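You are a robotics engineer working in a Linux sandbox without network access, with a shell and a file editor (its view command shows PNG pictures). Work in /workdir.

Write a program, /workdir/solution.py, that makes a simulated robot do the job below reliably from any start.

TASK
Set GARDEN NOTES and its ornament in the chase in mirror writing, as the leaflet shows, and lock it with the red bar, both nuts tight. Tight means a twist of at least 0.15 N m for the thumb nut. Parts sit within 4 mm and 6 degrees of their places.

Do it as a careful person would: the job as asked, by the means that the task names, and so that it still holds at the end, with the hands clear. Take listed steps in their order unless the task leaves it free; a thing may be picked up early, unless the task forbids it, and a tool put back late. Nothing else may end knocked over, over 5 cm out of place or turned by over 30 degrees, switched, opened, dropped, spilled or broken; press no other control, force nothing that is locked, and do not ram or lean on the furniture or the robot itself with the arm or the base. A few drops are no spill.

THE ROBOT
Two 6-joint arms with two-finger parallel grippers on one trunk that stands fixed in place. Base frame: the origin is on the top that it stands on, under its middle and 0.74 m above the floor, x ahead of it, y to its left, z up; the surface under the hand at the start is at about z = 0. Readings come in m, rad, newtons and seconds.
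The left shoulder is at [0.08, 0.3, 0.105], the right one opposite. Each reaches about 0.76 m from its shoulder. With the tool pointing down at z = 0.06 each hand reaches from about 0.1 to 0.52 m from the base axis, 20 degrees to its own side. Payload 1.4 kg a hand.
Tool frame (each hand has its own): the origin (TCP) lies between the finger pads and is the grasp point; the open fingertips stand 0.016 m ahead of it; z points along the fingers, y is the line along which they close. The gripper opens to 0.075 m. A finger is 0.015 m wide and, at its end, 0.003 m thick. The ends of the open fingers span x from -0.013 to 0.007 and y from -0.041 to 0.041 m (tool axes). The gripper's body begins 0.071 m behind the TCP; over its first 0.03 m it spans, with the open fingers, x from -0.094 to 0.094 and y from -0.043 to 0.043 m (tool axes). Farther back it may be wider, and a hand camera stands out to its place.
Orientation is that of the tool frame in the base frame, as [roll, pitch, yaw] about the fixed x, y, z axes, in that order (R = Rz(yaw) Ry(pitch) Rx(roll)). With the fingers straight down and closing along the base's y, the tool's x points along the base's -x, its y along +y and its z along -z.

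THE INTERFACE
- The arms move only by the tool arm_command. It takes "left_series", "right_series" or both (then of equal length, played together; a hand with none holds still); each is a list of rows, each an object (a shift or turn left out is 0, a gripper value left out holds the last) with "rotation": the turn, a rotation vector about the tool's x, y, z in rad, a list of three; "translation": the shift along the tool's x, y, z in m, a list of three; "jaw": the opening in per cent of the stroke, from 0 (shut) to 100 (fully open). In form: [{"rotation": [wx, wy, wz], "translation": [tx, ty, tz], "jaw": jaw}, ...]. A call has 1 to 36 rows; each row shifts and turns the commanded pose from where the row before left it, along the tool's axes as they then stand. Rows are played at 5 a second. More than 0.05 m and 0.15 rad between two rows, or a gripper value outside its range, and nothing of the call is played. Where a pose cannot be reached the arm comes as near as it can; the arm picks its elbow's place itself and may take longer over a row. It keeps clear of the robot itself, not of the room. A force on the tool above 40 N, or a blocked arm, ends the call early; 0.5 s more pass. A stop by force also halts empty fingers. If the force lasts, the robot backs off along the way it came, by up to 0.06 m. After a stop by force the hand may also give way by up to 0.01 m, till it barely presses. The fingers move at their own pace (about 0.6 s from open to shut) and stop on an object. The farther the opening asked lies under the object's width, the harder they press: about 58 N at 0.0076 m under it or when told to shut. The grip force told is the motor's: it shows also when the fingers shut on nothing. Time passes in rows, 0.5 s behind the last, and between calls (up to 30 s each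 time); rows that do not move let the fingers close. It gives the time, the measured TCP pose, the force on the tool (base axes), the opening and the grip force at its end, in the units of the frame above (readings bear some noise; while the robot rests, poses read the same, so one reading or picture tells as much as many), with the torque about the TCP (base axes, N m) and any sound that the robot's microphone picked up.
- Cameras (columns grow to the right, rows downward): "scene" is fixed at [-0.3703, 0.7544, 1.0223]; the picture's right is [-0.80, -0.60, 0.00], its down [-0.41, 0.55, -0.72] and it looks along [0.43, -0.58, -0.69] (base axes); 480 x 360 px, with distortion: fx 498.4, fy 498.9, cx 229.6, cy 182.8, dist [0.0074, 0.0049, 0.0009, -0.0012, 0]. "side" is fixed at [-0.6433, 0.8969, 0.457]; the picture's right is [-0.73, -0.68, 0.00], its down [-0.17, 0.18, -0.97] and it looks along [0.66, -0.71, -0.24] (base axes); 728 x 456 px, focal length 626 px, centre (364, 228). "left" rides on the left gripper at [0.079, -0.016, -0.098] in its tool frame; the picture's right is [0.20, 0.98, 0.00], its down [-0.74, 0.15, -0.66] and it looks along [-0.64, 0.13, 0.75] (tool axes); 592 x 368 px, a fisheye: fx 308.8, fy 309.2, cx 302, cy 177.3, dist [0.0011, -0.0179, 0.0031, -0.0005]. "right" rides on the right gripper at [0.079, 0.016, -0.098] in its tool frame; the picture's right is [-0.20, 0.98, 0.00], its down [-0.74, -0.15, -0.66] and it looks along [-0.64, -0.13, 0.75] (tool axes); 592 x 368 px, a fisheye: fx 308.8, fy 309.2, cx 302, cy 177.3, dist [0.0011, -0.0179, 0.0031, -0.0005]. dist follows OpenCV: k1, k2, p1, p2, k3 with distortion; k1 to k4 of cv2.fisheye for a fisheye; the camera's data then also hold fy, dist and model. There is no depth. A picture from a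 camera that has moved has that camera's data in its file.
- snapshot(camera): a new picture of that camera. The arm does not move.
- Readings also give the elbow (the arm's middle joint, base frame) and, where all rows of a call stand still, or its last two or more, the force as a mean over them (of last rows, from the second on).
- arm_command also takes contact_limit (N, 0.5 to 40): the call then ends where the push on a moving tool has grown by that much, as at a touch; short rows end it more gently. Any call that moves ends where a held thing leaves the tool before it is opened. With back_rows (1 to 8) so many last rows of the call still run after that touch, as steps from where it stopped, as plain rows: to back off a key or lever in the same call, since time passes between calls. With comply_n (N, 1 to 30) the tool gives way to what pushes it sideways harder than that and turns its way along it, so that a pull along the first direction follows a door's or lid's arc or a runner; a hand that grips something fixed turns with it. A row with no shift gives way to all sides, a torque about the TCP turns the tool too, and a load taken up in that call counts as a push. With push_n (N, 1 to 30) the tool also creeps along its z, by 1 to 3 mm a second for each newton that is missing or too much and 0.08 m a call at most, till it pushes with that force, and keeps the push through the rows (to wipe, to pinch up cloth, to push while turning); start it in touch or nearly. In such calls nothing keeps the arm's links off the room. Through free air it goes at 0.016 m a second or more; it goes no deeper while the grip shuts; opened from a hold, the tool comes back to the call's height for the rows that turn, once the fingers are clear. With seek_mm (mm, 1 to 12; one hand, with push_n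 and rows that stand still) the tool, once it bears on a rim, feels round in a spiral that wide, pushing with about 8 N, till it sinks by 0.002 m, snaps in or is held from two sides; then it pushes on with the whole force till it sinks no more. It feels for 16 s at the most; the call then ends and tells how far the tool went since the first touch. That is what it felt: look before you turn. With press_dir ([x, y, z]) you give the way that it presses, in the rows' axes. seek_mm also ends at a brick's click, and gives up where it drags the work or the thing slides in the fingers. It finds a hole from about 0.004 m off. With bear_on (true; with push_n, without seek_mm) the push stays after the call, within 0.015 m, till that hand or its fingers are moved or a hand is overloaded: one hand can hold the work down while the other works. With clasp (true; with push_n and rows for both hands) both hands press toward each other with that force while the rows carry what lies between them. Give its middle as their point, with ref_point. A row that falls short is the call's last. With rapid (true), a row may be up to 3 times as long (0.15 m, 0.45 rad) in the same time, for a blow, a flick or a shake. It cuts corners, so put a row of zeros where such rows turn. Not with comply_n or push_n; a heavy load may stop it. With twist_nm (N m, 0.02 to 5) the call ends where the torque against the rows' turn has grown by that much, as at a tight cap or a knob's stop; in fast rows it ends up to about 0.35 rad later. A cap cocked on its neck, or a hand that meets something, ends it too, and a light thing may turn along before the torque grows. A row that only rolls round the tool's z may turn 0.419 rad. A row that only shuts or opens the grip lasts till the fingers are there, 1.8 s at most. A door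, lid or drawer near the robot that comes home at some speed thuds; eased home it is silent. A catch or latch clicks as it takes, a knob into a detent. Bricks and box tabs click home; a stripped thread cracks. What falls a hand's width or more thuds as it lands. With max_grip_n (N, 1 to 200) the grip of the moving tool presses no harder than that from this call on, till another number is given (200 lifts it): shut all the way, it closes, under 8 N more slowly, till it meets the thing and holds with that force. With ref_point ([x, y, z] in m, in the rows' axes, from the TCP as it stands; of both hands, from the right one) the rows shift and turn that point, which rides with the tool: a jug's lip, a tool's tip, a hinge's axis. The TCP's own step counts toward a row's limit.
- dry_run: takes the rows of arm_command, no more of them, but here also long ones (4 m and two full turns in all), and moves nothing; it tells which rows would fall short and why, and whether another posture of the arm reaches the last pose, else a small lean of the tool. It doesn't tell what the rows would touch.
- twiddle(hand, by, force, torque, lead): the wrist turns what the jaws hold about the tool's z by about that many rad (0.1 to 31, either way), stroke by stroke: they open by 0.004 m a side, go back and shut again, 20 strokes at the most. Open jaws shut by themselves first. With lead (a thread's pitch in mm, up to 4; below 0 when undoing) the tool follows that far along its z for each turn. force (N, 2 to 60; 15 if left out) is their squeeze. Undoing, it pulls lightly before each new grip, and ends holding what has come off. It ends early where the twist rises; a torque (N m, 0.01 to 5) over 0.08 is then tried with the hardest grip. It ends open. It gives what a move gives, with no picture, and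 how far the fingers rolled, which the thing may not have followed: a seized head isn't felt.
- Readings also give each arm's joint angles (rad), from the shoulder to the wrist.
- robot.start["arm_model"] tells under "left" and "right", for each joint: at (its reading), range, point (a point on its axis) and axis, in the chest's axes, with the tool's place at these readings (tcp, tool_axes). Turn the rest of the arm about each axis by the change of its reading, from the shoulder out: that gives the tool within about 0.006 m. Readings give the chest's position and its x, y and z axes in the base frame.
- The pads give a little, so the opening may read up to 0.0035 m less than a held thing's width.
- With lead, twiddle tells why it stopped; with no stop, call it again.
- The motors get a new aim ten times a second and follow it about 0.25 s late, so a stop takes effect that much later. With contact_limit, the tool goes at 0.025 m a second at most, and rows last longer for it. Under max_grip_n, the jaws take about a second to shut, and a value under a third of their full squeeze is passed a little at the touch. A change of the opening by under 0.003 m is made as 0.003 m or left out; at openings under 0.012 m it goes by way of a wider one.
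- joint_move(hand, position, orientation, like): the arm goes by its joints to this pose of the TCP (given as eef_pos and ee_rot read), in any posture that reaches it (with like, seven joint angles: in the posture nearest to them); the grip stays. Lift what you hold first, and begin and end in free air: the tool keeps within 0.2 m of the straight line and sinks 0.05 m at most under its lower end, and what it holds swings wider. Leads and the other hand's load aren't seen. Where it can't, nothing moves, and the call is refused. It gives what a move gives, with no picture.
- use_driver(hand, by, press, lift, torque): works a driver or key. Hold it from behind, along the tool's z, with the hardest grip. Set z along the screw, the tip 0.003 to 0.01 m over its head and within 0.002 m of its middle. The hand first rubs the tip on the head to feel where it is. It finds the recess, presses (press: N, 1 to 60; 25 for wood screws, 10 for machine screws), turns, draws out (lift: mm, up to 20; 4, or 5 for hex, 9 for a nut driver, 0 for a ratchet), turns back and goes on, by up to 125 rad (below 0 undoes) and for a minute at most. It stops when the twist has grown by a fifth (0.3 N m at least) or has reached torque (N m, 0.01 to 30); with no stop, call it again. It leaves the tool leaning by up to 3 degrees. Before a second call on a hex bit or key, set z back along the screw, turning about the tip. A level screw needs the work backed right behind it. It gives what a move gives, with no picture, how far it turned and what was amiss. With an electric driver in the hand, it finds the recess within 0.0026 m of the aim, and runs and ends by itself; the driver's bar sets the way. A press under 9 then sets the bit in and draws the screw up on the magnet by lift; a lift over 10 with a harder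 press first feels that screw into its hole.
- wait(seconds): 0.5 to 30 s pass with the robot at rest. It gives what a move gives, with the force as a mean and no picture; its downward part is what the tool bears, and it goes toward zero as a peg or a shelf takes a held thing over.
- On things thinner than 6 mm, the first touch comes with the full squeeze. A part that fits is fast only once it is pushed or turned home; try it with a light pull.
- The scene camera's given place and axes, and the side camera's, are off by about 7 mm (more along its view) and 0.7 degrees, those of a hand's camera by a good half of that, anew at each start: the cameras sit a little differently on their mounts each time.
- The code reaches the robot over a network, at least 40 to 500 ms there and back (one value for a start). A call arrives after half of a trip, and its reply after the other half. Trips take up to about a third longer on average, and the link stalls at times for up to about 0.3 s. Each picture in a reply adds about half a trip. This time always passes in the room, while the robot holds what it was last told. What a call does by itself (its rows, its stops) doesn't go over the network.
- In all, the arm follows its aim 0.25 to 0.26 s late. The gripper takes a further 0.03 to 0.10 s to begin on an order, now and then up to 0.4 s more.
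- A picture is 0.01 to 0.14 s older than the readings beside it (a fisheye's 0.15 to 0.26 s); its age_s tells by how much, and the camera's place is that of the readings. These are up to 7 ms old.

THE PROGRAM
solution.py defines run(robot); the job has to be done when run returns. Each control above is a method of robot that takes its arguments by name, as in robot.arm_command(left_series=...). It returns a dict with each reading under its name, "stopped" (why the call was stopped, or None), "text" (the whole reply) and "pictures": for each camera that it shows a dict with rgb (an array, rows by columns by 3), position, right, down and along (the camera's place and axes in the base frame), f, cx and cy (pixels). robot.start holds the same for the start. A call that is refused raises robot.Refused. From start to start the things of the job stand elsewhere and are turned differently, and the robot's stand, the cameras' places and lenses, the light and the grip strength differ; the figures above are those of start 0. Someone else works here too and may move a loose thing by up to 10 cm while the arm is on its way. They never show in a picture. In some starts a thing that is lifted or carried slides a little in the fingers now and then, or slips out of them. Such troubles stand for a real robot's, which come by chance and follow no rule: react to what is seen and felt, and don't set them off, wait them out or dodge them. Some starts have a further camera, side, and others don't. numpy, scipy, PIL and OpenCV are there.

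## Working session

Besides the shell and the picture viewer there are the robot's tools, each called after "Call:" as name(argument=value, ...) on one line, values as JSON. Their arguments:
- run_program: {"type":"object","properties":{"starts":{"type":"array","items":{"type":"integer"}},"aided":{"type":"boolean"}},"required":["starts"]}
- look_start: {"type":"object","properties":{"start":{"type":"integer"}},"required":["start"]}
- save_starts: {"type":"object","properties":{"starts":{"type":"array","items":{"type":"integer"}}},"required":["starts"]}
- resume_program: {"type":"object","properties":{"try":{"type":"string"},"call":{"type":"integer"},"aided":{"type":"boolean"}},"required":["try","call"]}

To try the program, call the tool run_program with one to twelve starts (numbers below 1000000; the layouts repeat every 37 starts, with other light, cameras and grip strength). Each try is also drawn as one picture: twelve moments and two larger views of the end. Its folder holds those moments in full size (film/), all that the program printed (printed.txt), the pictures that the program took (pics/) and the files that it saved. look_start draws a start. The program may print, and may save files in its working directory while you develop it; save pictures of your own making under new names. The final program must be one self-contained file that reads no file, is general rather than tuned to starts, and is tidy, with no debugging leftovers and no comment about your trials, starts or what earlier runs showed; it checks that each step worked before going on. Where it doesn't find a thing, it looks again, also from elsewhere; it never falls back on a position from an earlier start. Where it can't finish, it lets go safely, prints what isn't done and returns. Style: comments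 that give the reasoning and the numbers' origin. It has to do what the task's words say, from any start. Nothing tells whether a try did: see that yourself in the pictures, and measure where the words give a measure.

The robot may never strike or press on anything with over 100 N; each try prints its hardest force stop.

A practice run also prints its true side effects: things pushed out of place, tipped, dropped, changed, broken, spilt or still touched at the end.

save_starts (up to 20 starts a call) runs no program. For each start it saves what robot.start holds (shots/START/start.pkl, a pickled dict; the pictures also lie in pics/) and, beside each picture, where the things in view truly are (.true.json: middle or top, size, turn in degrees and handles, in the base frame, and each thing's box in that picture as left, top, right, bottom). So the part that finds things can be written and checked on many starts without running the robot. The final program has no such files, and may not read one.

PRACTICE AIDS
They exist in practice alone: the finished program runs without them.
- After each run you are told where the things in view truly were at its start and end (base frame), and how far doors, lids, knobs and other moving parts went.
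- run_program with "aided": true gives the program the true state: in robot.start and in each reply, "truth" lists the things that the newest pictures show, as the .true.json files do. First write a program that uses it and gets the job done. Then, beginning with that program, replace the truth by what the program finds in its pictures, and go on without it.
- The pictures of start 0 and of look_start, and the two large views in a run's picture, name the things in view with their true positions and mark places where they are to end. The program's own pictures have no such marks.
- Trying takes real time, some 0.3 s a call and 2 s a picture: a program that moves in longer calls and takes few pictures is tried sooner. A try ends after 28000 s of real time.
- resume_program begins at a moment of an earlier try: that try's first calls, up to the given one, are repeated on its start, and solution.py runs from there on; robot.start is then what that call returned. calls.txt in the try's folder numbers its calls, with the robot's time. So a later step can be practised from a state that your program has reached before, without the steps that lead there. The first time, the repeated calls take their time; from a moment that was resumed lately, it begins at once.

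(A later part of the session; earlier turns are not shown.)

```bash
cd /workdir && cat src/f_world.py src/g_find.py src/h_move.py
```

```text
# ---------------------------------------------------------------- tracking

def lying(place, angle):
    """The uncertainty of a part that lies flat."""
    return np.array([place, place, 0.0002, 0.003, 0.003, angle])


def sliding(place, angle):
    """The uncertainty that a push along the table adds."""
    return np.array([place, place, 0, 0, 0, angle])


class Thing:
    """A part, with its pose in the frame of what carries it: the table (None), the chase or a hand."""

    def __init__(self, kind, local, parent=None):
        self.kind, self.local, self.parent = kind, local, parent
        self.shown, self.support = 0, 0.0
        self.seen_from = []
        self.outline = sum(len(prism.outline) for prism in SHAPES[kind] if prism.material != WOOD)

    @property
    def pose(self):
        return self.local if self.parent is None else self.parent.pose @ self.local

    def nudge(self, step):
        self.local = self.local @ pose_of(step)

    @property
    def confirmed(self):
        """Did the last picture show enough of its outline, and where the model has it?"""
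        return self.shown >= 12 and self.support > 0.5

    @property
    def sure(self):
        """Seen from two places 4 cm apart; a part in one of the leaflet's drawings would not keep its place."""
        return len(self.seen_from) > 1 and length(np.ptp(self.seen_from, axis=0)) > 0.04


def carry_over(pose):
    """Turns a small step of a frame into the step of another frame that is fixed to it at this pose."""
    back = pose[:3, :3].T
    return np.block([[back, back @ np.cross(pose[:3, 3], np.eye(3))], [np.zeros((3, 3)), back]])


def cast(things, poses, rays):
    """For rays from the camera, with the things' poses in its frame: reach, material and index of what is met."""
    reach, material, owner = np.full(len(rays), np.inf), np.full(len(rays), TABLE), np.full(len(rays), -1)
    for index, (thing, pose) in enumerate(zip(things, poses)):
        eye, local = inverse(pose)[:3, 3], rays @ pose[:3, :3] + 1e-12
        size = length(SHAPES[thing.kind][0].high) + 0.003
        k = np.flatnonzero(eye @ eye - (local @ eye) ** 2 < size ** 2)
        for prism in SHAPES[thing.kind] if len(k) else ():
            met = prism.hit(eye, local[k])
            nearer = met < reach[k]
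            reach[k[nearer]], material[k[nearer]], owner[k[nearer]] = met[nearer], prism.material, index
    return reach, material, owner


class Edges:
    """The points of the things' outlines that a picture should show, and what it shows there."""

    def __init__(self, view, things, poses, reach, blur=INK_BLUR):
        rows = []
        for index, (thing, pose) in enumerate(zip(things, poses)):
            for prism in SHAPES[thing.kind]:
                points, tangents, quarters = prism.silhouette(inverse(pose)[:3, 3])
                labels = np.tile((index, prism.material), (len(points), 1))
                rows.append(np.c_[apply(pose, points), tangents @ pose[:3, :3].T, labels, quarters])
        rows = np.vstack(rows)
        pixels, normals = view.edge_pixels(rows[:, :3], rows[:, 3:6])
        k = np.flatnonzero(View.pick(view.hidden, pixels[:, None] + [[-3], [3]] * normals[:, None], 1).max(1) == 0)
        probes = np.vstack([pixels[k] + d * normals[k] for d in (-1.5, 1.5)])
        depth, material, met = (a.reshape(2, -1) for a in cast(things, poses, view.rays(probes)))
        owner, inside, quarter = rows[k, 6:].astype(int).T
        contrasts = CONTRAST[inside, material[1]]
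        clear = (met[0] == owner) & (material[0] == inside) & contrasts.any(1) & (depth.min(0) > length(rows[k, :3]) - 0.015)
        k = k[clear]
        self.points, self.pixels, self.normals = rows[k, :3], pixels[k], normals[k]
        self.owner, self.quarter, self.inky = owner[clear], quarter[clear], inside[clear] == INK
        self.offsets = self.steepness = np.zeros(0)
        if len(k):
            self.offsets, self.steepness = view.find_edges(self.pixels, self.normals, contrasts[clear], reach)
        self.offsets = self.offsets + blur * self.inky
        self.weights = edge_weights(self.offsets, self.steepness, reach)
        self.slopes = view.slopes(self.points, self.normals)

    def support(self, index):
        """How well a thing's outline is found, from 0 to 1: in all, and on each of its sides that shows.

        An edge may be 1.2 pixels off, or 0.6 mm where that is more."""
        own = self.owner == index
        allowed = np.maximum(1.2, 0.0006 * length(self.slopes[own]))
        fit = np.exp(-(self.offsets[own] / allowed) ** 2) * np.clip(self.steepness[own] / 0.06, 0, 1)
        sides = {q: fit[self.quarter[own] == q].mean() for q in range(4) if np.sum(self.quarter[own] == q) >= 4}
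        return (fit.mean() if sides else 0.0), sides


class World:
    """A Kalman filter over both arms' errors and all parts' poses."""

    def __init__(self, arms):
        self.arms, self.things = list(arms), []
        self.covariance = np.diag(np.concatenate([arm.SPREAD for arm in arms]) ** 2)

    def span(self, node):
        size = len(ArmModel.SPREAD)
        if node in self.arms:
            return np.arange(size) + size * self.arms.index(node)
        return np.arange(6) + size * len(self.arms) + 6 * self.things.index(node)

    def add(self, thing, spread):
        self.things.append(thing)
        self.covariance = np.pad(self.covariance, (0, 6))
        self.loosen(thing, spread)

    def remove(self, thing):
        span = self.span(thing)
        self.covariance = np.delete(np.delete(self.covariance, span, 0), span, 1)
        self.things.remove(thing)

    def loosen(self, thing, spread):
        span = self.span(thing)
        self.covariance[span, span] += np.square(spread)

    def put(self, thing, parent, local, spread):
        """The thing now rides on parent, and only this is known of its pose."""
        self.remove(thing)
        thing.parent, thing.local = parent, local
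        self.add(thing, spread)

    def age_slack(self, arm):
        """The slack is forgotten over about 0.3 rad of joint travel, and in part by any move."""
        kept = 0.9 * np.exp(-length(arm.joints - arm.seen_at) / 0.3)
        span = self.span(arm)[arm.SLACK]
        arm.errors[arm.SLACK] *= kept
        self.covariance[span] *= kept
        self.covariance[:, span] *= kept
        self.covariance[span, span] += (1 - kept ** 2) * arm.SPREAD[arm.SLACK] ** 2
        arm.seen_at = arm.joints

    def poses_in(self, arm):
        back = inverse(arm.pose @ arm.mount)
        return [back @ thing.pose for thing in self.things]

    def rows(self, arm, sensitivity, poses, points, slopes, owner):
        """How the pixel measures of points on the things change with the filter's state."""
        rows = np.zeros((len(points), len(self.covariance)))
        for index in np.unique(owner):
            k, thing = np.flatnonzero(owner == index), self.things[index]
            local = slopes[k] @ poses[index][:3, :3]
            own = np.c_[local, np.cross(apply(inverse(poses[index]), points[k]), local)]
            rows[np.ix_(k, self.span(thing))] = own
            if thing.parent in self.things:
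                rows[np.ix_(k, self.span(thing.parent))] = own @ carry_over(thing.local)
            if thing.parent is not arm:
                rows[np.ix_(k, self.span(arm))] = -own @ carry_over(arm.mount @ poses[index]) @ sensitivity
        return rows

    def update(self, arm, view, reaches, sightings=()):
        """Fit arm and things to the picture's edges, from coarse to fine. Sightings (thing, point on it, pixel)
        only lead the fit near enough to begin."""
        if not self.things:
            return
        sensitivity, prior = arm.sensitivity(), np.linalg.inv(self.covariance)
        total, blur = np.zeros(len(prior)), self.span(arm)[arm.BLUR]

        def solve(rows, offsets, weights):
            rows = rows * weights[:, None]
            information = prior + rows.T @ rows
            step = np.linalg.solve(information, rows.T @ (offsets * weights) - prior @ total)
            total[:] += step
            for node in self.arms + self.things:
                node.nudge(step[self.span(node)])
            return information

        for tolerance in (30, 10, 4, 2) if sightings else ():
            poses = self.poses_in(arm)
            owner = np.repeat([self.things.index(thing) for thing, _, _ in sightings], 2)
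            points = np.array([apply(poses[i], point) for i, (_, point, _) in zip(owner[::2], sightings)])
            offsets = np.array([pixel for _, _, pixel in sightings]) - view.project(points)
            points = np.repeat(points, 2, 0)
            slopes = view.slopes(points, np.tile(np.eye(2), (len(sightings), 1)))
            solve(self.rows(arm, sensitivity, poses, points, slopes, owner), offsets.ravel(),
                  np.repeat(1 / np.hypot(1, length(offsets) / tolerance), 2))
        information = prior
        for last, reach in zip([False] * len(reaches) + [True], [*reaches, 2]):
            poses = self.poses_in(arm)
            edges = Edges(view, self.things, poses, reach, INK_BLUR - arm.errors[arm.BLUR])
            for index, thing in enumerate(self.things if reach == 2 else ()):
                thing.shown, (thing.support, sides) = np.sum(edges.owner == index), edges.support(index)
                ends = [sides[q] for q in (0, 2) if q in sides]
                if ends and thing.kind in ("stick", "bar"):
                    # Misplaced lengthwise, it would still fit along its long sides.
                    thing.support = min(thing.support, 0.2 + 2 * max(ends))
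                if last and not thing.confirmed:
                    edges.weights[edges.owner == index] = 0
            rows = self.rows(arm, sensitivity, poses, edges.points, edges.slopes, edges.owner)
            rows[:, blur] = edges.inky
            information = solve(rows, edges.offsets, edges.weights)
        covariance = np.linalg.inv(information)
        self.covariance = (covariance + covariance.T) / 2
        # Errors of the models are the same along an edge, so no picture may settle a part for good.
        view.camera = arm.pose @ arm.mount
        for thing in self.things:
            if thing.confirmed:
                self.loosen(thing, sliding(0.0002, 0.0002 / length(SHAPES[thing.kind][0].high)))
                thing.seen_from.append(view.camera[:3, 3])


# ---------------------------------------------------------------- finding

def stencils(kind, cell, count, size):
    """Top views of a part at count turns, size mm wide, with cell mm to a pixel."""
    shade = {INK: 1, STICK: 1, RED: 1, PLATE: 0.6, WALL: -1, HOLE: kind == "nut"}
    cells, found = int(size / cell) // 2 * 2 + 1, []
    for angle in np.arange(count) * PERIOD[kind] / count:
        image = np.zeros((cells * 4, cells * 4), np.float32)
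        for prism in SHAPES[kind]:
            loops = [loop @ turn(Z, angle)[:2, :2].T * 4 / cell + cells * 2 - 0.5 for loop in prism.loops]
            cv2.fillPoly(image, [np.int32(loop * 8) for loop in loops], float(shade.get(prism.material, 0)), shift=3)
        image = cv2.GaussianBlur(cv2.resize(image, (cells, cells), interpolation=cv2.INTER_AREA), (0, 0), 0.6)
        # Long parts are cut out with a margin of 12 mm, so that their neighbours don't count.
        x, y, wide, high = cv2.boundingRect(np.uint8(np.abs(image) > 0.3))
        x, y = (max(0, min(a, cells - a - b) - int(12 / cell)) for a, b in ((x, wide), (y, high)))
        found.append((kind, angle, image[y:cells - y, x:cells - x]))
    return found


def inkiness(r, g, b):
    """Wood and table are yellow, ink is not, even where it shines. Only what lies near wood counts."""
    yellow, window = r - 0.7 * b, np.ones((13, 13), np.uint8)
    around = cv2.morphologyEx(yellow, cv2.MORPH_CLOSE, window)
    wood = cv2.blur((r - b) / (r + b + 6), (2, 2)) > 0.1
    return (around - yellow) / (np.abs(around) + 12) * cv2.dilate(np.uint8(wood), window, iterations=2)


def redness(r, g, b):
    return (r - g) / (r + g + 6)


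def hollowness(r, g, b):
    """Brass loses its colour where it shines, so a nut is found by its dark hole."""
    around = cv2.morphologyEx(g, cv2.MORPH_CLOSE, np.ones((11, 11), np.uint8))
    return (around - g) / (around + 12)


def coolness(r, g, b):
    return np.clip((b - r) / (b + r + 6) / 0.12, 0, 1) * np.clip(2 * g / np.median(g) - 1.5, -0.6, 0.5)


# For each family: height and cell (mm) of the top view, the measure, its range on the part, the least correlation,
# the least share in view, and the stencils.
FAMILIES = [
    (22, 1.5, inkiness, (0.2, 1), 0.75, 0.97, [s for k in WIDTH for s in stencils(k, 1.5, round(PERIOD[k] / DEG / 10), 44)]),
    (6, 2.5, redness, (0.06, 0.21), 0.65, 0.85, stencils("stick", 2.5, 45, 185)),
    (5, 2.5, redness, (0.23, 1), 0.65, 0.75, stencils("bar", 2.5, 45, 185)),
    (NUT_TOP, 1, hollowness, (0.25, 1), 0.75, 0.97, stencils("nut", 1, 1, 17)),
    (10, 4, coolness, (0.1, 1), 0.7, 0.6, stencils("chase", 4, 60, 280)),
]


def top_view(view, height, cell, reach=0.3):
    """The picture laid on a level plane round the camera: colours, where they count, and the first cell's place."""
    eye = view.camera[:3, 3]
    steps = np.arange(-reach, reach, cell)
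    points = np.stack([*np.meshgrid(steps + eye[X], steps + eye[Y]), np.full((len(steps),) * 2, height)], -1)
    pixels, good = view.shows(points, view.camera)
    x, y, wide, high = cv2.boundingRect(np.uint8(good))
    window = slice(y, y + max(high, 1)), slice(x, x + max(wide, 1))
    return View.pick(view.rgb, pixels[window]), good[window], points[y, x]


def try_out(view, kind, pose):
    """Fit a lone part to the picture: the share of its outline that is found (the worst side counts
    half), and its pose."""
    thing, spread = Thing(kind, inverse(view.camera) @ pose), np.array([0.005, 0.005, 0.01, 0.04, 0.04, 0.15])
    total = np.zeros(6)
    for reach in (8, 5, 3, 2, 2):
        edges = Edges(view, [thing], [thing.local], reach)
        slopes = edges.slopes @ thing.local[:3, :3]
        rows = np.c_[slopes, np.cross(apply(inverse(thing.local), edges.points), slopes)] * edges.weights[:, None]
        step = np.linalg.solve(rows.T @ rows + np.diag(spread ** -2),
                               rows.T @ (edges.offsets * edges.weights) - total / spread ** 2)
        thing.nudge(step)
        total += step
    support, sides = edges.support(0)
    return (support + min(sides.values())) / 2 if len(sides) == 4 else 0.0, view.camera @ thing.local


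def sight(view, kinds):
    """The parts in the picture that are of these kinds or their families: (kind, pose, share of outline found)."""
    found = []
    for height, cell, measure, (least, most), alike, in_view, family in FAMILIES:
        if not any(kind in kinds for kind, _, _ in family):
            continue
        colours, good, origin = top_view(view, height * MM, cell * MM)
        if good.sum() < 100:
            continue
        colours[~good] = np.median(colours[good, 1])
        image = np.float32(measure(*cv2.split(colours)) * good)
        # A faint grain keeps the correlation from finding shapes in blank areas.
        grainy = image + np.float32(np.indices(image.shape).sum(0) % 2 * least / 3)
        best = np.zeros(image.shape, np.float32)
        for _, _, stencil in family:
            padded = np.pad(grainy, [(n // 2, n // 2) for n in stencil.shape])
            best = np.maximum(best, cv2.matchTemplate(padded, stencil, cv2.TM_CCOEFF_NORMED))
        apart = np.ones((min(family[0][2].shape),) * 2, np.uint8)
        for peak in np.argwhere((best > alike) & (best == cv2.dilate(best, apart)))[:, ::-1]:
            guesses = []
            for kind, angle, stencil in family:
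                patch = cv2.getRectSubPix(grainy, np.add(stencil.shape[::-1], 4), peak.astype(float))
                _, likeness, _, corner = cv2.minMaxLoc(cv2.matchTemplate(patch, stencil, cv2.TM_CCOEFF_NORMED))
                guesses.append((likeness, kind, angle, peak + corner - 2, stencil))
            guesses.sort(key=lambda guess: -guess[0])
            cells = np.argwhere(guesses[0][4] > 0.55)[:, ::-1] + peak - np.array(guesses[0][4].shape[::-1]) // 2
            values, shown = View.pick(image, cells), View.pick(np.uint8(good), cells) > 0
            if shown.mean() < in_view or not least < np.median(values[shown]) < most:
                continue
            # D, G and O, or S and the leaf either way up, correlate much alike; their outlines tell them apart.
            tried = []
            for likeness, kind, angle, middle, _ in guesses:
                new = all(kind != k or abs(wrap(angle - yaw_of(p), PERIOD[k])) > 40 * DEG for k, p, _ in tried)
                if new and len(tried) < 4 and likeness > guesses[0][0] - 0.1:
                    share, pose = try_out(view, kind, shift(*(origin[:2] + middle * cell * MM)) @ turn(Z, angle))
                    tried.append((kind, pose, share))
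            found += [entry for entry in sorted(tried, key=lambda entry: entry[2])[-1:] if entry[2] > 0.5]
    return found


# ---------------------------------------------------------------- moving

# How far each joint rests from its aim through friction, as its readings show.
DEAD_BAND = np.array([2.5, 6, 5, 9.5, 6.5, 10]) * 1e-3


def line(start, end, pace):
    """Poses from start to end in steps of at most pace, and of 3.5 rad for each metre of it."""
    step = step_of(inverse(start) @ end)
    count = int(max(length(step[:3]), length(step[3:]) / 3.5) / pace) + 1
    return [start @ pose_of(step * (i + 1) / count) for i in range(count)]


def raised(pose, height):
    return shift(z=height) @ pose


class Arm(ArmModel):
    """Moves a hand to true poses."""

    def __init__(self, name, robot):
        super().__init__(name)
        self.robot, self.reply, self.held, self.grip = robot, robot.start, None, None
        self.read(robot.start)
        self.aim, self.trim = self.motor_pose(self.joints), np.zeros(6)

    def motor_pose(self, joints):
        return self.foot @ chain(joints)[-1]

    def reset_aim(self):
        """Rows count from the commanded pose, which is not known at the start or after a stop; so set it anew."""
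        self.aim = self.motor_pose(self.joints)
        try:
            self.read(self.robot.joint_move(hand=self.name, position=self.aim[:3, 3].tolist(),
                                            orientation=Rotation.from_matrix(self.aim[:3, :3]).as_euler("xyz").tolist(),
                                            like=list(self.reply[self.name + "_joint angles"])))
        except self.robot.Refused as refusal:
            print("The aim could not be set anew:", refusal)

    def play(self, aims=(), jaw=None, rest=0, **options):
        """Send the motors through these poses, one to a row. True if they stopped early, as the options ask."""
        aims = list(aims)
        aims += [aims[-1] if aims else self.aim] * rest
        for first in range(0, len(aims), 36):
            rows = []
            for aim in aims[first:first + 36]:
                step = step_of(inverse(self.aim) @ aim)
                rows.append({"translation": step[:3].tolist(), "rotation": step[3:].tolist()})
                self.aim = aim
            if jaw is not None:
                rows[0]["jaw"] = float(np.clip(jaw / STROKE * 100, 0, 100))
            self.reply = self.robot.arm_command(**{self.name + "_series": rows}, **options)
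            self.read(self.reply)
            stopped = self.reply["stopped"]
            if stopped or "push_n" in options:
                self.reset_aim()
            if self.held and not self.holds(self.grip):
                raise Trouble(f"the {self.held.kind} has slipped")
            if stopped and not options:
                raise Trouble(stopped)
            if stopped:
                return True
        return False

    def holds(self, grip):
        """The pads give by up to 3.5 mm."""
        return -0.004 < self.width - grip.span < 0.002

    def aims_for(self, postures, pace):
        aims = [self.aim]
        for joints in postures:
            aims += line(aims[-1], self.motor_pose(joints + self.trim), pace)
        return aims[1:]

    def reach(self, tool):
        joints = self.joints_for(tool)
        if leeway(joints).min() < -0.01:
            raise Trouble(f"the {self.name} hand can't reach there")
        return joints

    def glide(self, *tools, pace=0.02, **options):
        """Go straight from one true pose to the next."""
        return self.play(self.aims_for(map(self.reach, tools), pace), **options)

    def shake(self, tool, strength=1.8):
        """Go there and shake the joints ever less, so that friction leaves them near their aims."""
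        joints = self.reach(tool)
        shakes = [joints + DEAD_BAND * size * (-1) ** i for i, size in enumerate(np.linspace(strength, 0.8, 6))]
        self.play(self.aims_for([joints, *shakes, joints], 0.02))

    def settle(self, tool, within=0.0015, tries=4):
        """In free air: the joints stick about 1 mm off at random, so shake again till the hand is near enough."""
        for _ in range(tries):
            self.shake(tool)
            error = length((self.pose - tool)[:3, 3] * [1, 1, 0.7])
            if error < 0.006:
                self.trim = 0.9 * self.trim + 0.3 * (self.reach(tool) - self.joints)
            if error < within:
                return
        if error > 0.005:
            raise Trouble(f"the {self.name} hand stays {error / MM:.0f} mm short")

    def lower(self, tool):
        """Go down gently, each joint aimed ahead by what friction holds it back.

        Friction alone can stop the move once; what stops it twice is in the way."""
        for limit in (7, 10):
            joints = self.reach(tool)
            ahead = np.clip((joints - self.joints) / 2, -DEAD_BAND, DEAD_BAND)
            stopped = self.play(self.aims_for([self.joints + ahead, joints + ahead], 0.005), contact_limit=limit)
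            if not stopped or (self.pose - tool)[Z, 3] < 0.0025:
                return
        raise Trouble(f"something is in the way, {(self.pose - tool)[Z, 3] / MM:.0f} mm too high")

    def rise(self, height):
        """Go straight up, as far as the joints allow."""
        joints = np.clip(self.joints_for(raised(self.pose, height)), LOWEST, HIGHEST)
        self.play(self.aims_for([joints], 0.012), rest=1)

    def arc(self, tool, dip):
        """Postures on a way round the arm's foot to this pose, drawn in by dip, with what it holds kept level."""
        ends = []
        for pose in (self.pose, tool):
            x, y, z = pose[:3, 3] - self.foot[:3, 3]
            heading, yaw = np.arctan2(y, x), np.arctan2(-pose[0, 1], pose[1, 1])
            lean = step_of(turn(Z, -yaw) @ pose @ DOWN)[3:]
            ends.append(np.r_[np.hypot(x, y), heading, z, wrap(yaw - heading), lean])
        change = np.abs(ends[1] - ends[0])
        count = int(max(change[0] + 2 * dip + 0.3 * change[1], change[2], (change[1] + change[3]) / 3.5) / 0.035) + 3
        postures = []
        for share in np.linspace(0, 1, count + 1)[1:]:
            radius, heading, z, roll, *lean = ends[0] + (ends[1] - ends[0]) * share
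            radius -= min(dip * min(1, 3.5 * share, 3.5 - 3.5 * share), max(0, radius - 0.2))
            pose = self.foot @ turn(Z, heading) @ shift(radius, 0, z) @ turn(Z, roll) @ pose_of([0, 0, 0, *lean]) @ DOWN
            postures.append(np.clip(self.joints_for(pose), LOWEST + 0.02, HIGHEST - 0.02))
        return postures
```

```bash
cd /workdir && cat src/i_look.py src/j_plan.py src/k_hand.py
```

```text
# ---------------------------------------------------------------- looking

# The table within the arms' reach, as a map with a cell for each centimetre.
CELL, CORNER = 0.01, np.array([-0.1, -0.9])
GRID = np.stack([*np.meshgrid(CORNER[X] + CELL * np.arange(90), CORNER[Y] + CELL * np.arange(180)), np.zeros((180, 90))], -1)


def disc(radius):
    return cv2.getStructuringElement(cv2.MORPH_ELLIPSE, (2 * round(radius / CELL) + 1,) * 2)


def on_map(image, points, outside=0):
    return View.pick(image, (points[..., :2] - CORNER) / CELL, outside)


def footprint(kind, margin=0.0):
    x, y = SHAPES[kind][0].high[:2] + margin
    return np.c_[rectangle(-x, x, -y, y), np.zeros(4)]


def crown(kind):
    return np.array([0, 0, SHAPES[kind][-1].high[Z]])


class Scene(World):
    """The tracked world, and how pictures add parts to it and take them out."""

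    def __init__(self, robot):
        super().__init__([Arm(name, robot) for name in ("right", "left")])
        self.robot, self.views, self.fixed = robot, {}, []
        # Where parts have lain, where the table is seen to be bare (above 0) or not, and what is worth a look.
        self.used, self.bare = np.zeros(GRID.shape[:2], np.uint8), np.zeros(GRID.shape[:2], np.float32)
        self.interest = np.zeros(GRID.shape[:2])

    def of_kind(self, kind):
        return [thing for thing in self.things if thing.kind == kind]

    def loose(self):
        return [t for t in self.things if t.kind != "chase" and t not in self.fixed and t.parent not in self.arms]

    def mind(self, place, radius, weight):
        self.interest += weight * (length(GRID[..., :2] - place[:2]) < radius)

    def lose(self, thing):
        """It is not where it was; it can have been moved by 10 cm."""
        self.mind(thing.pose[:3, 3], 0.13, 3)
        self.remove(thing)

    def snapshot(self, arm):
        return View(self.robot.snapshot(camera=arm.name)["pictures"][arm.name])

    def look(self, arm, search=(), reaches=(6, 4, 2)):
        """Take a picture and track; search it for these kinds, and for any that are not where they were."""
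        view = self.views[arm] = self.snapshot(arm)
        self.age_slack(arm)
        view.hide_robot(arm, self.arms)
        view.camera = arm.pose @ arm.mount
        self.absorb(arm, view, sight(view, search), reaches)
        gone = [t for t in self.loose() if t.shown > 0.6 * t.outline and t.support < 0.33
                and view.shows(t.pose[None, None, :3, 3], view.camera)[1].all()]
        for thing in gone:
            self.lose(thing)
        if gone:
            self.absorb(arm, view, sight(view, {thing.kind for thing in gone}), reaches)
        self.chart(arm, view)
        return view

    def chart(self, arm, view):
        """Enter in the maps what the picture shows."""
        pixels, good = view.shows(GRID, view.camera)
        self.interest[cv2.erode(np.uint8(good), disc(0.02)) > 0] *= 0.3
        covered = np.zeros(good.shape, np.uint8)
        covered[good] = cast(self.things, self.poses_in(arm), view.rays(pixels[good]))[2] >= 0
        good &= cv2.dilate(covered, disc(CELL)) == 0
        r, g, b = cv2.split(View.pick(cv2.blur(view.rgb, (3, 3)), pixels))
        plain = (np.abs(r - b) < 0.11 * (r + b)) & (np.abs(r - g) < 0.05 * (r + g))
        self.bare = np.clip(self.bare + np.float32(good * (2 * plain - 1)), -2, 2)
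        for thing in self.things:
            if thing.sure and thing.parent is None:
                corners = (apply(thing.pose, footprint(thing.kind))[:, :2] - CORNER) / CELL
                cv2.fillConvexPoly(self.used, np.int32(np.rint(corners)), 1)

    def pair_up(self, arm, view, sighted):
        """Which known thing is each sighted part? All pairs must agree on how far the arm errs."""
        poses, sensitivity, pairs = self.poses_in(arm), arm.sensitivity(), []
        for number, (kind, pose, _) in enumerate(sighted):
            pixel = view.project(apply(inverse(view.camera) @ pose, crown(kind)))
            for thing in self.of_kind(kind):
                index = self.things.index(thing)
                points = np.tile(apply(poses[index], crown(kind)), (2, 1))
                rows = self.rows(arm, sensitivity, poses, points, view.slopes(points, np.eye(2)), np.full(2, index))
                near = length(pixel - view.project(points[0])) < 12 + 3 * np.sqrt(np.trace(rows @ self.covariance @ rows.T))
                if near and abs(wrap(yaw_of(thing.pose) - yaw_of(pose), min(PERIOD[kind], np.pi))) < 15 * DEG:
                    pairs.append((number, thing, pixel, (on_plane(view, pixel, thing) - thing.pose[:3, 3])[:2]))
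        groups = [([pair for pair in pairs if length(pair[3] - off) < 0.022], length(off)) for *_, off in pairs]
        return max(groups, key=lambda group: len(group[0]) - group[1], default=[[]])[0]

    def absorb(self, arm, view, sighted, reaches):
        """Update from a picture, and take in the sighted parts that are new."""
        pairs, first = self.pair_up(arm, view, sighted), view.camera
        self.update(arm, view, reaches, [(thing, crown(thing.kind), pixel) for _, thing, pixel, _ in pairs])
        new = []
        for kind, pose, share in sighted:
            pose = view.camera @ inverse(first) @ pose
            pixel = view.project(apply(inverse(view.camera) @ pose, crown(kind)))
            thing = Thing(kind, turn(Z, yaw_of(pose)))
            thing.local[:2, 3] = on_plane(view, pixel, thing)[:2]
            if share > 0.58 and self.admit(thing, pixel, share, view):
                new.append((thing, crown(kind), pixel))
        if new:
            self.update(arm, view, reaches, new)
        for thing, _, _ in new:
            if not thing.confirmed:
                self.remove(thing)

    def admit(self, thing, pixel, share, view):
        """Add a sighted part, unless a known one at its place fits the picture as well."""
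        if thing.kind == "chase" and self.of_kind("chase"):
            return False
        rivals = [t for t in self.things if "chase" not in (t.kind, thing.kind)
                  and length((on_plane(view, pixel, t) - t.pose[:3, 3])[:2]) < 0.016]
        for rival in rivals:
            if rival not in self.loose() or rival.confirmed and try_out(view, rival.kind, rival.pose)[0] > share - 0.05:
                return False
        for rival in rivals:
            self.remove(rival)
        for chase in self.of_kind("chase"):
            # What lies within the chase's outline lies on its floor.
            raised_thing = Thing(thing.kind, shift(z=FLOOR * MM))
            local = inverse(chase.pose) @ shift(*on_plane(view, pixel, raised_thing)[:2]) @ turn(Z, yaw_of(thing.pose))
            if np.all(np.abs(local[:2, 3]) < np.array([SIDE, CHASE_Y]) * MM):
                thing.parent, thing.local = chase, shift(*local[:2, 3], FLOOR * MM) @ turn(Z, yaw_of(local))
        self.add(thing, lying(0.03, 0.1))
        return True


def on_plane(view, pixel, thing):
    """Where a pixel's ray meets the level of the thing's top."""
    eye, ray = view.camera[:3, 3], view.camera[:3, :3] @ view.rays(pixel)
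    return eye + ray * (apply(thing.pose, crown(thing.kind))[Z] - eye[Z]) / ray[Z]


# ---------------------------------------------------------------- planning

# Parts are carried with their feet this high, which clears the type in the chase (31 mm).
CARRY = 0.045
# The jaws open by this much more than a part's width.
OPENING = 0.012
# What setting a part down and taking it anew may cost, in the points that risks are counted in below.
REGRASP = 3
# How high the fingertips stay over a part's foot (mm): over the sticks for a block, on the knurled head for a nut.
TIP_HEIGHT = dict.fromkeys(WIDTH, 14) | dict(stick=5, bar=3, nut=6)
# The gripper's body as the task gives it, and the camera and the wrist behind it.
BODY = np.array([(x, y, z) for x in (-94, -47, 0, 47, 94) for y in (-43, 43) for z in (-71, -101)]
                + [(x, y, z) for x, z in ((115, -100), (-85, -166)) for y in (-35, 35)]) * MM
# The camera post at the base's origin, as balls.
POST = np.array([(0, 0, z, 0.05 if z < 0.1 else 0.03) for z in np.arange(0, 0.5, 0.03)])

Grip = namedtuple("Grip", "pose span tilt quarter")
Move = namedtuple("Move", "cost arm thing symmetry grip spot")


def grip_on(kind, quarter=0, tilt=0.0):
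    """The tool's pose on a part, turned by so many quarters and tilted about the closing line."""
    # Tilted, a corner of the fingertip (7 mm from its middle) comes lowest.
    height = (TIP_HEIGHT[kind] + 7 * abs(np.sin(tilt))) * MM
    pose = shift(z=height) @ turn(Z, quarter * np.pi / 2) @ turn(Y, tilt) @ DOWN @ shift(z=-TIP)
    return Grip(pose, 2 * SHAPES[kind][0].high[X if quarter % 2 else Y], tilt, quarter)


def grips_on(kind):
    quarters = range(4) if kind in WIDTH else [0] if kind == "nut" else [0, 2]
    return [grip_on(kind, quarter, tilt * DEG) for quarter in quarters for tilt in range(-32, 33, 8)]


def symmetries(kind):
    return [turn(Z, angle) for angle in np.arange(0, 6.2, max(PERIOD[kind], 30 * DEG))]


@functools.cache
def finger_points(opening):
    """Points on the outer faces of the fingers' lower 38 mm."""
    sections = finger_corners(opening)[:, 1:5, 2:]
    edges = np.concatenate([np.linspace(sections[:, i], sections[:, i + 1], 4)[:-1] for i in range(3)])
    return np.linspace(edges[:, :, 0], edges[:, :, 1], 6).reshape(-1, 3)


def outline_points(kind):
    corners = footprint(kind)
    return np.linspace(corners, np.roll(corners, 1, 0), 4 if length(corners[0]) < 0.04 else 12).reshape(-1, 3)


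def gap(balls, others):
    return (length(balls[:, None, :3] - others[:, :3]) - balls[:, None, 3] - others[:, 3]).min()


def posture(heading, shoulder, side=0):
    """The hand high over the table; with side 1 or -1 it is turned and leant so that its camera looks down."""
    return np.array([heading, shoulder, 1.63 - shoulder, 1.5, -side * 25 * DEG, side * 90 * DEG])


PARKED = posture(0, -0.5)


class Room:
    """What a hand has to keep clear of, as the scene now stands, and the ways to move a part through it."""

    def __init__(self, scene, moving=None):
        self.scene = scene
        boxes = [(thing.pose, prism.low, prism.high) for thing in scene.things for prism in SHAPES[thing.kind]
                 if thing is not moving and thing.parent not in scene.arms and prism.material != HOLE]
        boxes += [(raised(arm.foot, -0.105), [-0.105, -0.04, 0], [0.105, 0.04, 0.008]) for arm in scene.arms]
        self.backs = np.array([inverse(pose) for pose, _, _ in boxes])
        self.low, self.high = (np.array([box[i] for box in boxes])[:, None] for i in (1, 2))
        # The leaflet, a wall and other things stand round the parts. No picture tells how tall they are, so the
        # hand keeps over the area that the parts were spread on, or near the robot, as far as it can.
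        self.area = cv2.morphologyEx(np.pad(scene.used, 30), cv2.MORPH_CLOSE, disc(0.14))[30:-30, 30:-30]
        home = (GRID[..., X] < 0.2) & (np.abs(GRID[..., Y]) < 0.4)
        self.outside = cv2.distanceTransform(np.uint8((self.area == 0) & ~home), cv2.DIST_L2, 5) * CELL
        self.parked = {arm: np.vstack([POST] + [a.balls(PARKED) for a in scene.arms if a is not arm]) for arm in scene.arms}

    def clearance(self, points):
        local = points @ self.backs[:, :3, :3].transpose(0, 2, 1) + self.backs[:, None, :3, 3]
        return np.maximum(self.low - local, local - self.high).max(2).min()

    def straying(self, points):
        """How far points go beyond the parts' area. High up, the room over the arms' start is free as well."""
        aloft = (points[:, Z] > 0.15) & (points[:, X] < 0.45) & (np.abs(points[:, Y]) < 0.42)
        return (on_map(self.outside, points, 1)[:, None].ravel() * ~aloft).max()

    def risk(self, arm, joints, tool, points=None):
        """Points for a posture: for the body or the given points nearing parts or straying, and for nearing the robot."""
        points, balls = apply(tool, np.vstack([BODY, (0, 0, TIP) if points is None else points])), arm.balls(joints)
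        clear = self.clearance(points)
        apart = min(gap(balls[6:], self.parked[arm]), gap(balls[18:], balls[:9]) + 0.02)
        return (max(0, 0.005 - clear) / 0.002) ** 2 + (max(0, self.straying(points) - 0.02) / 0.025) ** 2 \
            + (max(0, 0.02 - apart) / 0.015) ** 2

    def cost(self, arm, tool, opening=None):
        """Points for working at a pose and rising from it. Without an opening the fingers are not minded."""
        joints = arm.joints_for(tool)
        if leeway(joints).min() < 0.04:
            return np.inf
        spare = np.minimum(leeway(joints), leeway(arm.joints_for(raised(tool, CARRY))))
        if spare.min() < 0.04:
            return np.inf
        strain = (max(0, 0.2 - spare.min()) / 0.12) ** 2 + (max(0, 0.6 - spare[2]) / 0.25) ** 2
        return strain + self.risk(arm, joints, tool, finger_points(round(opening, 3)) if opening else None)

    def way(self, arm, tool):
        """The postures of the safest of several arcs to a pose."""
        points = finger_points(round(arm.width, 3))[:24]
        if arm.held:
            points = np.vstack([points, apply(arm.held.local, outline_points(arm.held.kind))])
        best = np.inf, None
        for dip in (0, 0.05, 0.1, 0.16):
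            if best[0] > 6 * dip:
                postures = arm.arc(tool, dip)
                risks = [self.risk(arm, joints, arm.tool_at(joints), points) for joints in postures[:-1]]
                best = min(best, (6 * dip + 0.3 * sum(risks), postures), key=lambda entry: entry[0])
        return best[1]

    def taking(self, arm, kind, pose, grip):
        """The least cost of this grip on a part, and the turn of the part's symmetry for it."""
        costs = [(self.cost(arm, pose @ same @ grip.pose, grip.span + OPENING), same) for same in symmetries(kind)]
        cost, same = min(costs, key=lambda entry: entry[0])
        return cost + (grip.tilt / (20 * DEG)) ** 2 + 0.5 * (grip.quarter % 2), same

    def spots(self, kind, start, end):
        """Free places on the table for a part, each with the detour by it, the shortest first."""
        free = (self.area > 0) & (cv2.erode(self.scene.bare, disc(0.02)) >= 0) & (length(GRID[..., :2]) > 0.11)
        places = GRID[::2, ::2][free[::2, ::2]]
        detours = length(places - start[:3, 3]) + length(places - end[:3, 3])
        outline, free = outline_points(kind), np.float32(free)
        for index in np.argsort(detours):
            for angle in np.arange(0, 6.2 if kind != "nut" else 0.1, 30 * DEG):
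                spot = shift(*places[index]) @ turn(Z, angle)
                points = apply(spot, outline) + [0, 0, 0.004]
                if self.clearance(points) > 0.018 and on_map(free, points).min() > 0.5:
                    yield spot, 3 * detours[index]

    def setting_down(self, arm, spot, grip):
        return self.cost(arm, spot @ grip.pose, grip.span + OPENING)

    def next_move(self, thing, finals, goal, banned):
        """The best move of a part: to its goal, or first to a spot where it lies better or the other hand gets it.

        finals: (cost, arm, grip) for each way of setting it in at the goal."""
        takes = {}
        for arm, grip in itertools.product(self.scene.arms, grips_on(thing.kind)):
            cost, same = self.taking(arm, thing.kind, thing.pose, grip)
            key = arm, grip.quarter, grip.tilt
            if cost < np.inf:
                takes[key] = Move(cost + 3 * banned.count(key), arm, thing, same, grip, None)
        moves = [move._replace(cost=move.cost + cost) for cost, arm, grip in finals
                 for move in [takes.get((arm, grip.quarter, grip.tilt))] if move]
        best = min(moves, key=lambda move: move.cost, default=Move(np.inf, *[None] * 5))
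        firsts = few_best(takes.values(), lambda move: (move.cost, move.arm, move.grip))
        lasts = few_best(finals, lambda final: (final[0] + (final[2].tilt / (20 * DEG)) ** 2, *final[1:]))
        if not firsts or not lasts:
            return best
        least = REGRASP + firsts[0].cost + min(cost for cost, _, _ in lasts) - 3 * length((thing.pose - goal)[:3, 3])
        for spot, detour in self.spots(thing.kind, thing.pose, goal):
            if least + detour + 0.5 > best.cost:
                break
            first = min((move._replace(cost=move.cost + self.setting_down(move.arm, spot, move.grip), spot=spot)
                         for move in firsts), key=lambda move: move.cost)
            total = first.cost + REGRASP + detour - 3 * length((thing.pose - goal)[:3, 3])
            if total < best.cost:
                total += min(cost + self.taking(arm, thing.kind, spot, grip)[0] for cost, arm, grip in lasts)
            if total < best.cost:
                best = first._replace(cost=total)
        return best


def few_best(entries, describe):
    """The cheapest entry for each arm and way round, upright or tilted, if it is within 3 points of the best."""
    chosen, entries = {}, sorted(entries, key=lambda entry: describe(entry)[0])
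    for entry in entries:
        cost, arm, grip = describe(entry)
        if cost < describe(entries[0])[0] + 3:
            chosen.setdefault((arm, grip.quarter, np.sign(grip.tilt)), entry)
    return list(chosen.values())[:6]


# ---------------------------------------------------------------- handling

def level(pose, height):
    """The pose of a part that is let go there and comes to lie flat."""
    return shift(*pose[:2, 3], height) @ turn(Z, yaw_of(pose))


class Handler:
    """Finds parts, takes them up and puts them down, with one hand at a time."""

    def __init__(self, robot):
        self.scene = Scene(robot)
        self.banned, self.lenses = [], {}

    @property
    def chase(self):
        return self.scene.of_kind("chase")[0]

    def park(self, arm):
        if np.abs(arm.joints - PARKED).max() > 0.1:
            arm.play(arm.aims_for(Room(self.scene).way(arm, arm.tool_at(PARKED)), 0.04))

    def travel(self, arm, tool, jaw=None):
        """Two still rows end the way, because a picture is up to 0.26 s older than the readings."""
        for other in self.scene.arms:
            if other is not arm:
                self.park(other)
        arm.play(arm.aims_for(Room(self.scene).way(arm, tool), 0.04), jaw=jaw, rest=2)

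    def prepare(self):
        """Find each camera's place on its hand from two pictures, and shut the jaws, which then hide less."""
        for arm in self.scene.arms:
            arm.reset_aim()
            # The fingers may start just over something, or on either side of it.
            arm.rise(0.2 - arm.pose[Z, 3])
            self.park(arm)
            arm.play(jaw=STROKE, rest=2)
            lens = self.lenses[arm] = self.scene.snapshot(arm)
            fit_mount(arm, [View(self.scene.robot.start["pictures"][arm.name]), lens])
            arm.play(jaw=0, rest=1)
            lens.hide_robot(arm)
            self.scene.mind(arm.foot[:3, 3] + [0.2, 0, 0], 0.4, 0.5)

    def survey(self, enough, looks):
        """Look from the most telling safe postures till enough() holds."""
        scene = self.scene
        postures = [(arm, posture(arm.sign * heading * DEG, shoulder, side)) for arm in scene.arms
                    for heading in range(-60, 76, 15) for shoulder in (-0.33, 0.05, 0.24) for side in (-1, 1)]

        def worth(entry):
            arm, joints = entry
            tool = arm.tool_at(joints)
            risk = room.risk(arm, joints, tool)
            shown = self.lenses[arm].shows(GRID[::2, ::2], tool @ arm.mount)[1]
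            effort = 4 + np.abs(joints - arm.joints).max()
            return (risk < 3) * np.exp(-risk) * scene.interest[::2, ::2][shown].sum() / effort

        for _ in range(looks):
            if enough():
                break
            for thing in scene.things:
                if not thing.sure:
                    scene.mind(thing.pose[:3, 3], 0.03, 3)
            room = Room(scene)
            arm, joints = postures.pop(np.argmax([worth(entry) for entry in postures]))
            self.travel(arm, arm.tool_at(joints), jaw=0)
            scene.look(arm, SHAPES, reaches=(10, 6, 4, 2))

    def find(self, kind):
        def found():
            return [thing for thing in self.scene.loose() if thing.kind == kind and thing.sure]

        self.survey(found, 25)
        if not found():
            raise Trouble(f"no {kind} is to be found")
        return found()

    def confirm(self, arm, thing):
        """Look at a part that the hand is about to take."""
        view = self.scene.look(arm)
        if thing in self.scene.things and not thing.confirmed:
            self.scene.lose(thing)
            self.scene.absorb(arm, view, sight(view, [thing.kind]), (6, 4, 2))
        if thing not in self.scene.things:
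            raise Trouble(f"the {thing.kind} is not where it was")
        if thing.kind == "S":
            # Its bows differ by only 1.2 mm, which shows from nearby alone.
            upright, flipped = (try_out(view, "S", thing.pose @ turn(Z, angle))[0] for angle in (0, np.pi))
            if flipped > upright + 0.03:
                thing.local = thing.local @ turn(Z, np.pi)
                self.scene.put(thing, thing.parent, thing.local, lying(0.002, 0.05))
                raise Trouble("the S lies the other way round")

    def take(self, move):
        arm, thing, grip = move.arm, move.thing, move.grip

        def grasp():
            return thing.pose @ move.symmetry @ grip.pose

        # The last look is from 35 mm over the table, where the fingertips still clear every part.
        over = 0.035 - TIP_HEIGHT[thing.kind] * MM + (thing.parent is not None) * FLOOR * MM
        self.travel(arm, raised(grasp(), CARRY - 0.005), jaw=grip.span + OPENING)
        for _ in range(4):
            arm.shake(raised(grasp(), over))
            self.confirm(arm, thing)
            if length((arm.pose - raised(grasp(), over))[:3, 3]) < 0.004:
                break
        self.banned.append((arm, grip.quarter, grip.tilt))
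        if length((arm.pose - grasp())[:2, 3]) > 0.002:
            arm.settle(raised(grasp(), over), 0.002)
        arm.lower(grasp())
        arm.settle(grasp(), 0.0013)
        arm.play(jaw=0, rest=2)
        if not arm.holds(grip):
            arm.play(jaw=grip.span + OPENING, rest=2)
            self.scene.loosen(thing, lying(0.005, 0.2))
            raise Trouble(f"the jaws missed the {thing.kind}")
        # The jaws centre and square the part; along their faces it stays as it lay.
        off = step_of(grip.pose @ inverse(arm.pose) @ thing.pose @ move.symmetry)
        local = inverse(grip.pose) @ pose_of(off)
        local = pose_of(step_of(local @ grip.pose) * [1, 0, 1, 0, 1, 0]) @ inverse(grip.pose)
        self.scene.put(thing, arm, local, [0.0007] * 3 + [0.012] * 3)
        arm.held, arm.grip = thing, grip
        arm.rise(CARRY)
        self.banned.pop()

    def follow(self, arm):
        """Look at the held part and at where it goes. It may have slid in the fingers since the last look."""
        scene, thing = self.scene, arm.held
        before = thing.support
        scene.look(arm)
        if thing.support < max(0.55, before - 0.12):
            along, about = np.abs(thing.local[Y, :3]) < 0.7, np.abs(thing.local[Y, :3]) > 0.7
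            scene.loosen(thing, np.r_[0.005 * along, 0.15 * about])
            scene.update(arm, scene.views[arm], (24, 16, 10, 6, 4, 2))

    def carry(self, arm, goal):
        """A long part that has tipped in the fingers must be seen before it comes lower."""
        self.travel(arm, goal @ inverse(arm.held.local))
        if arm.held.kind in ("stick", "bar"):
            self.follow(arm)

    def release(self, arm, parent, opening=OPENING):
        """Let go, rise and look. The part drops to the table or to the chase's floor."""
        thing, arm.held = arm.held, None
        arm.play(jaw=arm.grip.span + opening, rest=2)
        local = level(inverse(parent.pose) @ thing.pose, FLOOR * MM) if parent else level(thing.pose, 0)
        self.scene.put(thing, parent, local, lying(0.002, 0.03))
        arm.rise(CARRY - 0.01)
        self.scene.look(arm)

    def put_down(self, arm, spot):
        self.carry(arm, raised(spot, CARRY))
        arm.lower(raised(spot, -0.001) @ inverse(arm.held.local))
        self.release(arm, None)

    def free_hand(self, arm):
        """After a trouble: be clear of the parts, with nothing in the hand."""
        thing = arm.held
        if thing and not arm.holds(arm.grip):
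            arm.held = None
            self.scene.lose(thing)
            arm.play(jaw=max(arm.width, 0.01) + 0.004, rest=1)
        if arm.pose[Z, 3] < CARRY + 0.025:
            arm.rise(CARRY + 0.03 - arm.pose[Z, 3])
        if arm.held:
            room = Room(self.scene)
            spots = itertools.islice(room.spots(thing.kind, thing.pose, thing.pose), 300)
            costs = [(room.setting_down(arm, spot, arm.grip) + detour, spot) for spot, detour in spots]
            if not costs:
                raise Trouble(f"there is no room to put the {thing.kind} down")
            self.put_down(arm, min(costs, key=lambda entry: entry[0])[1])
```

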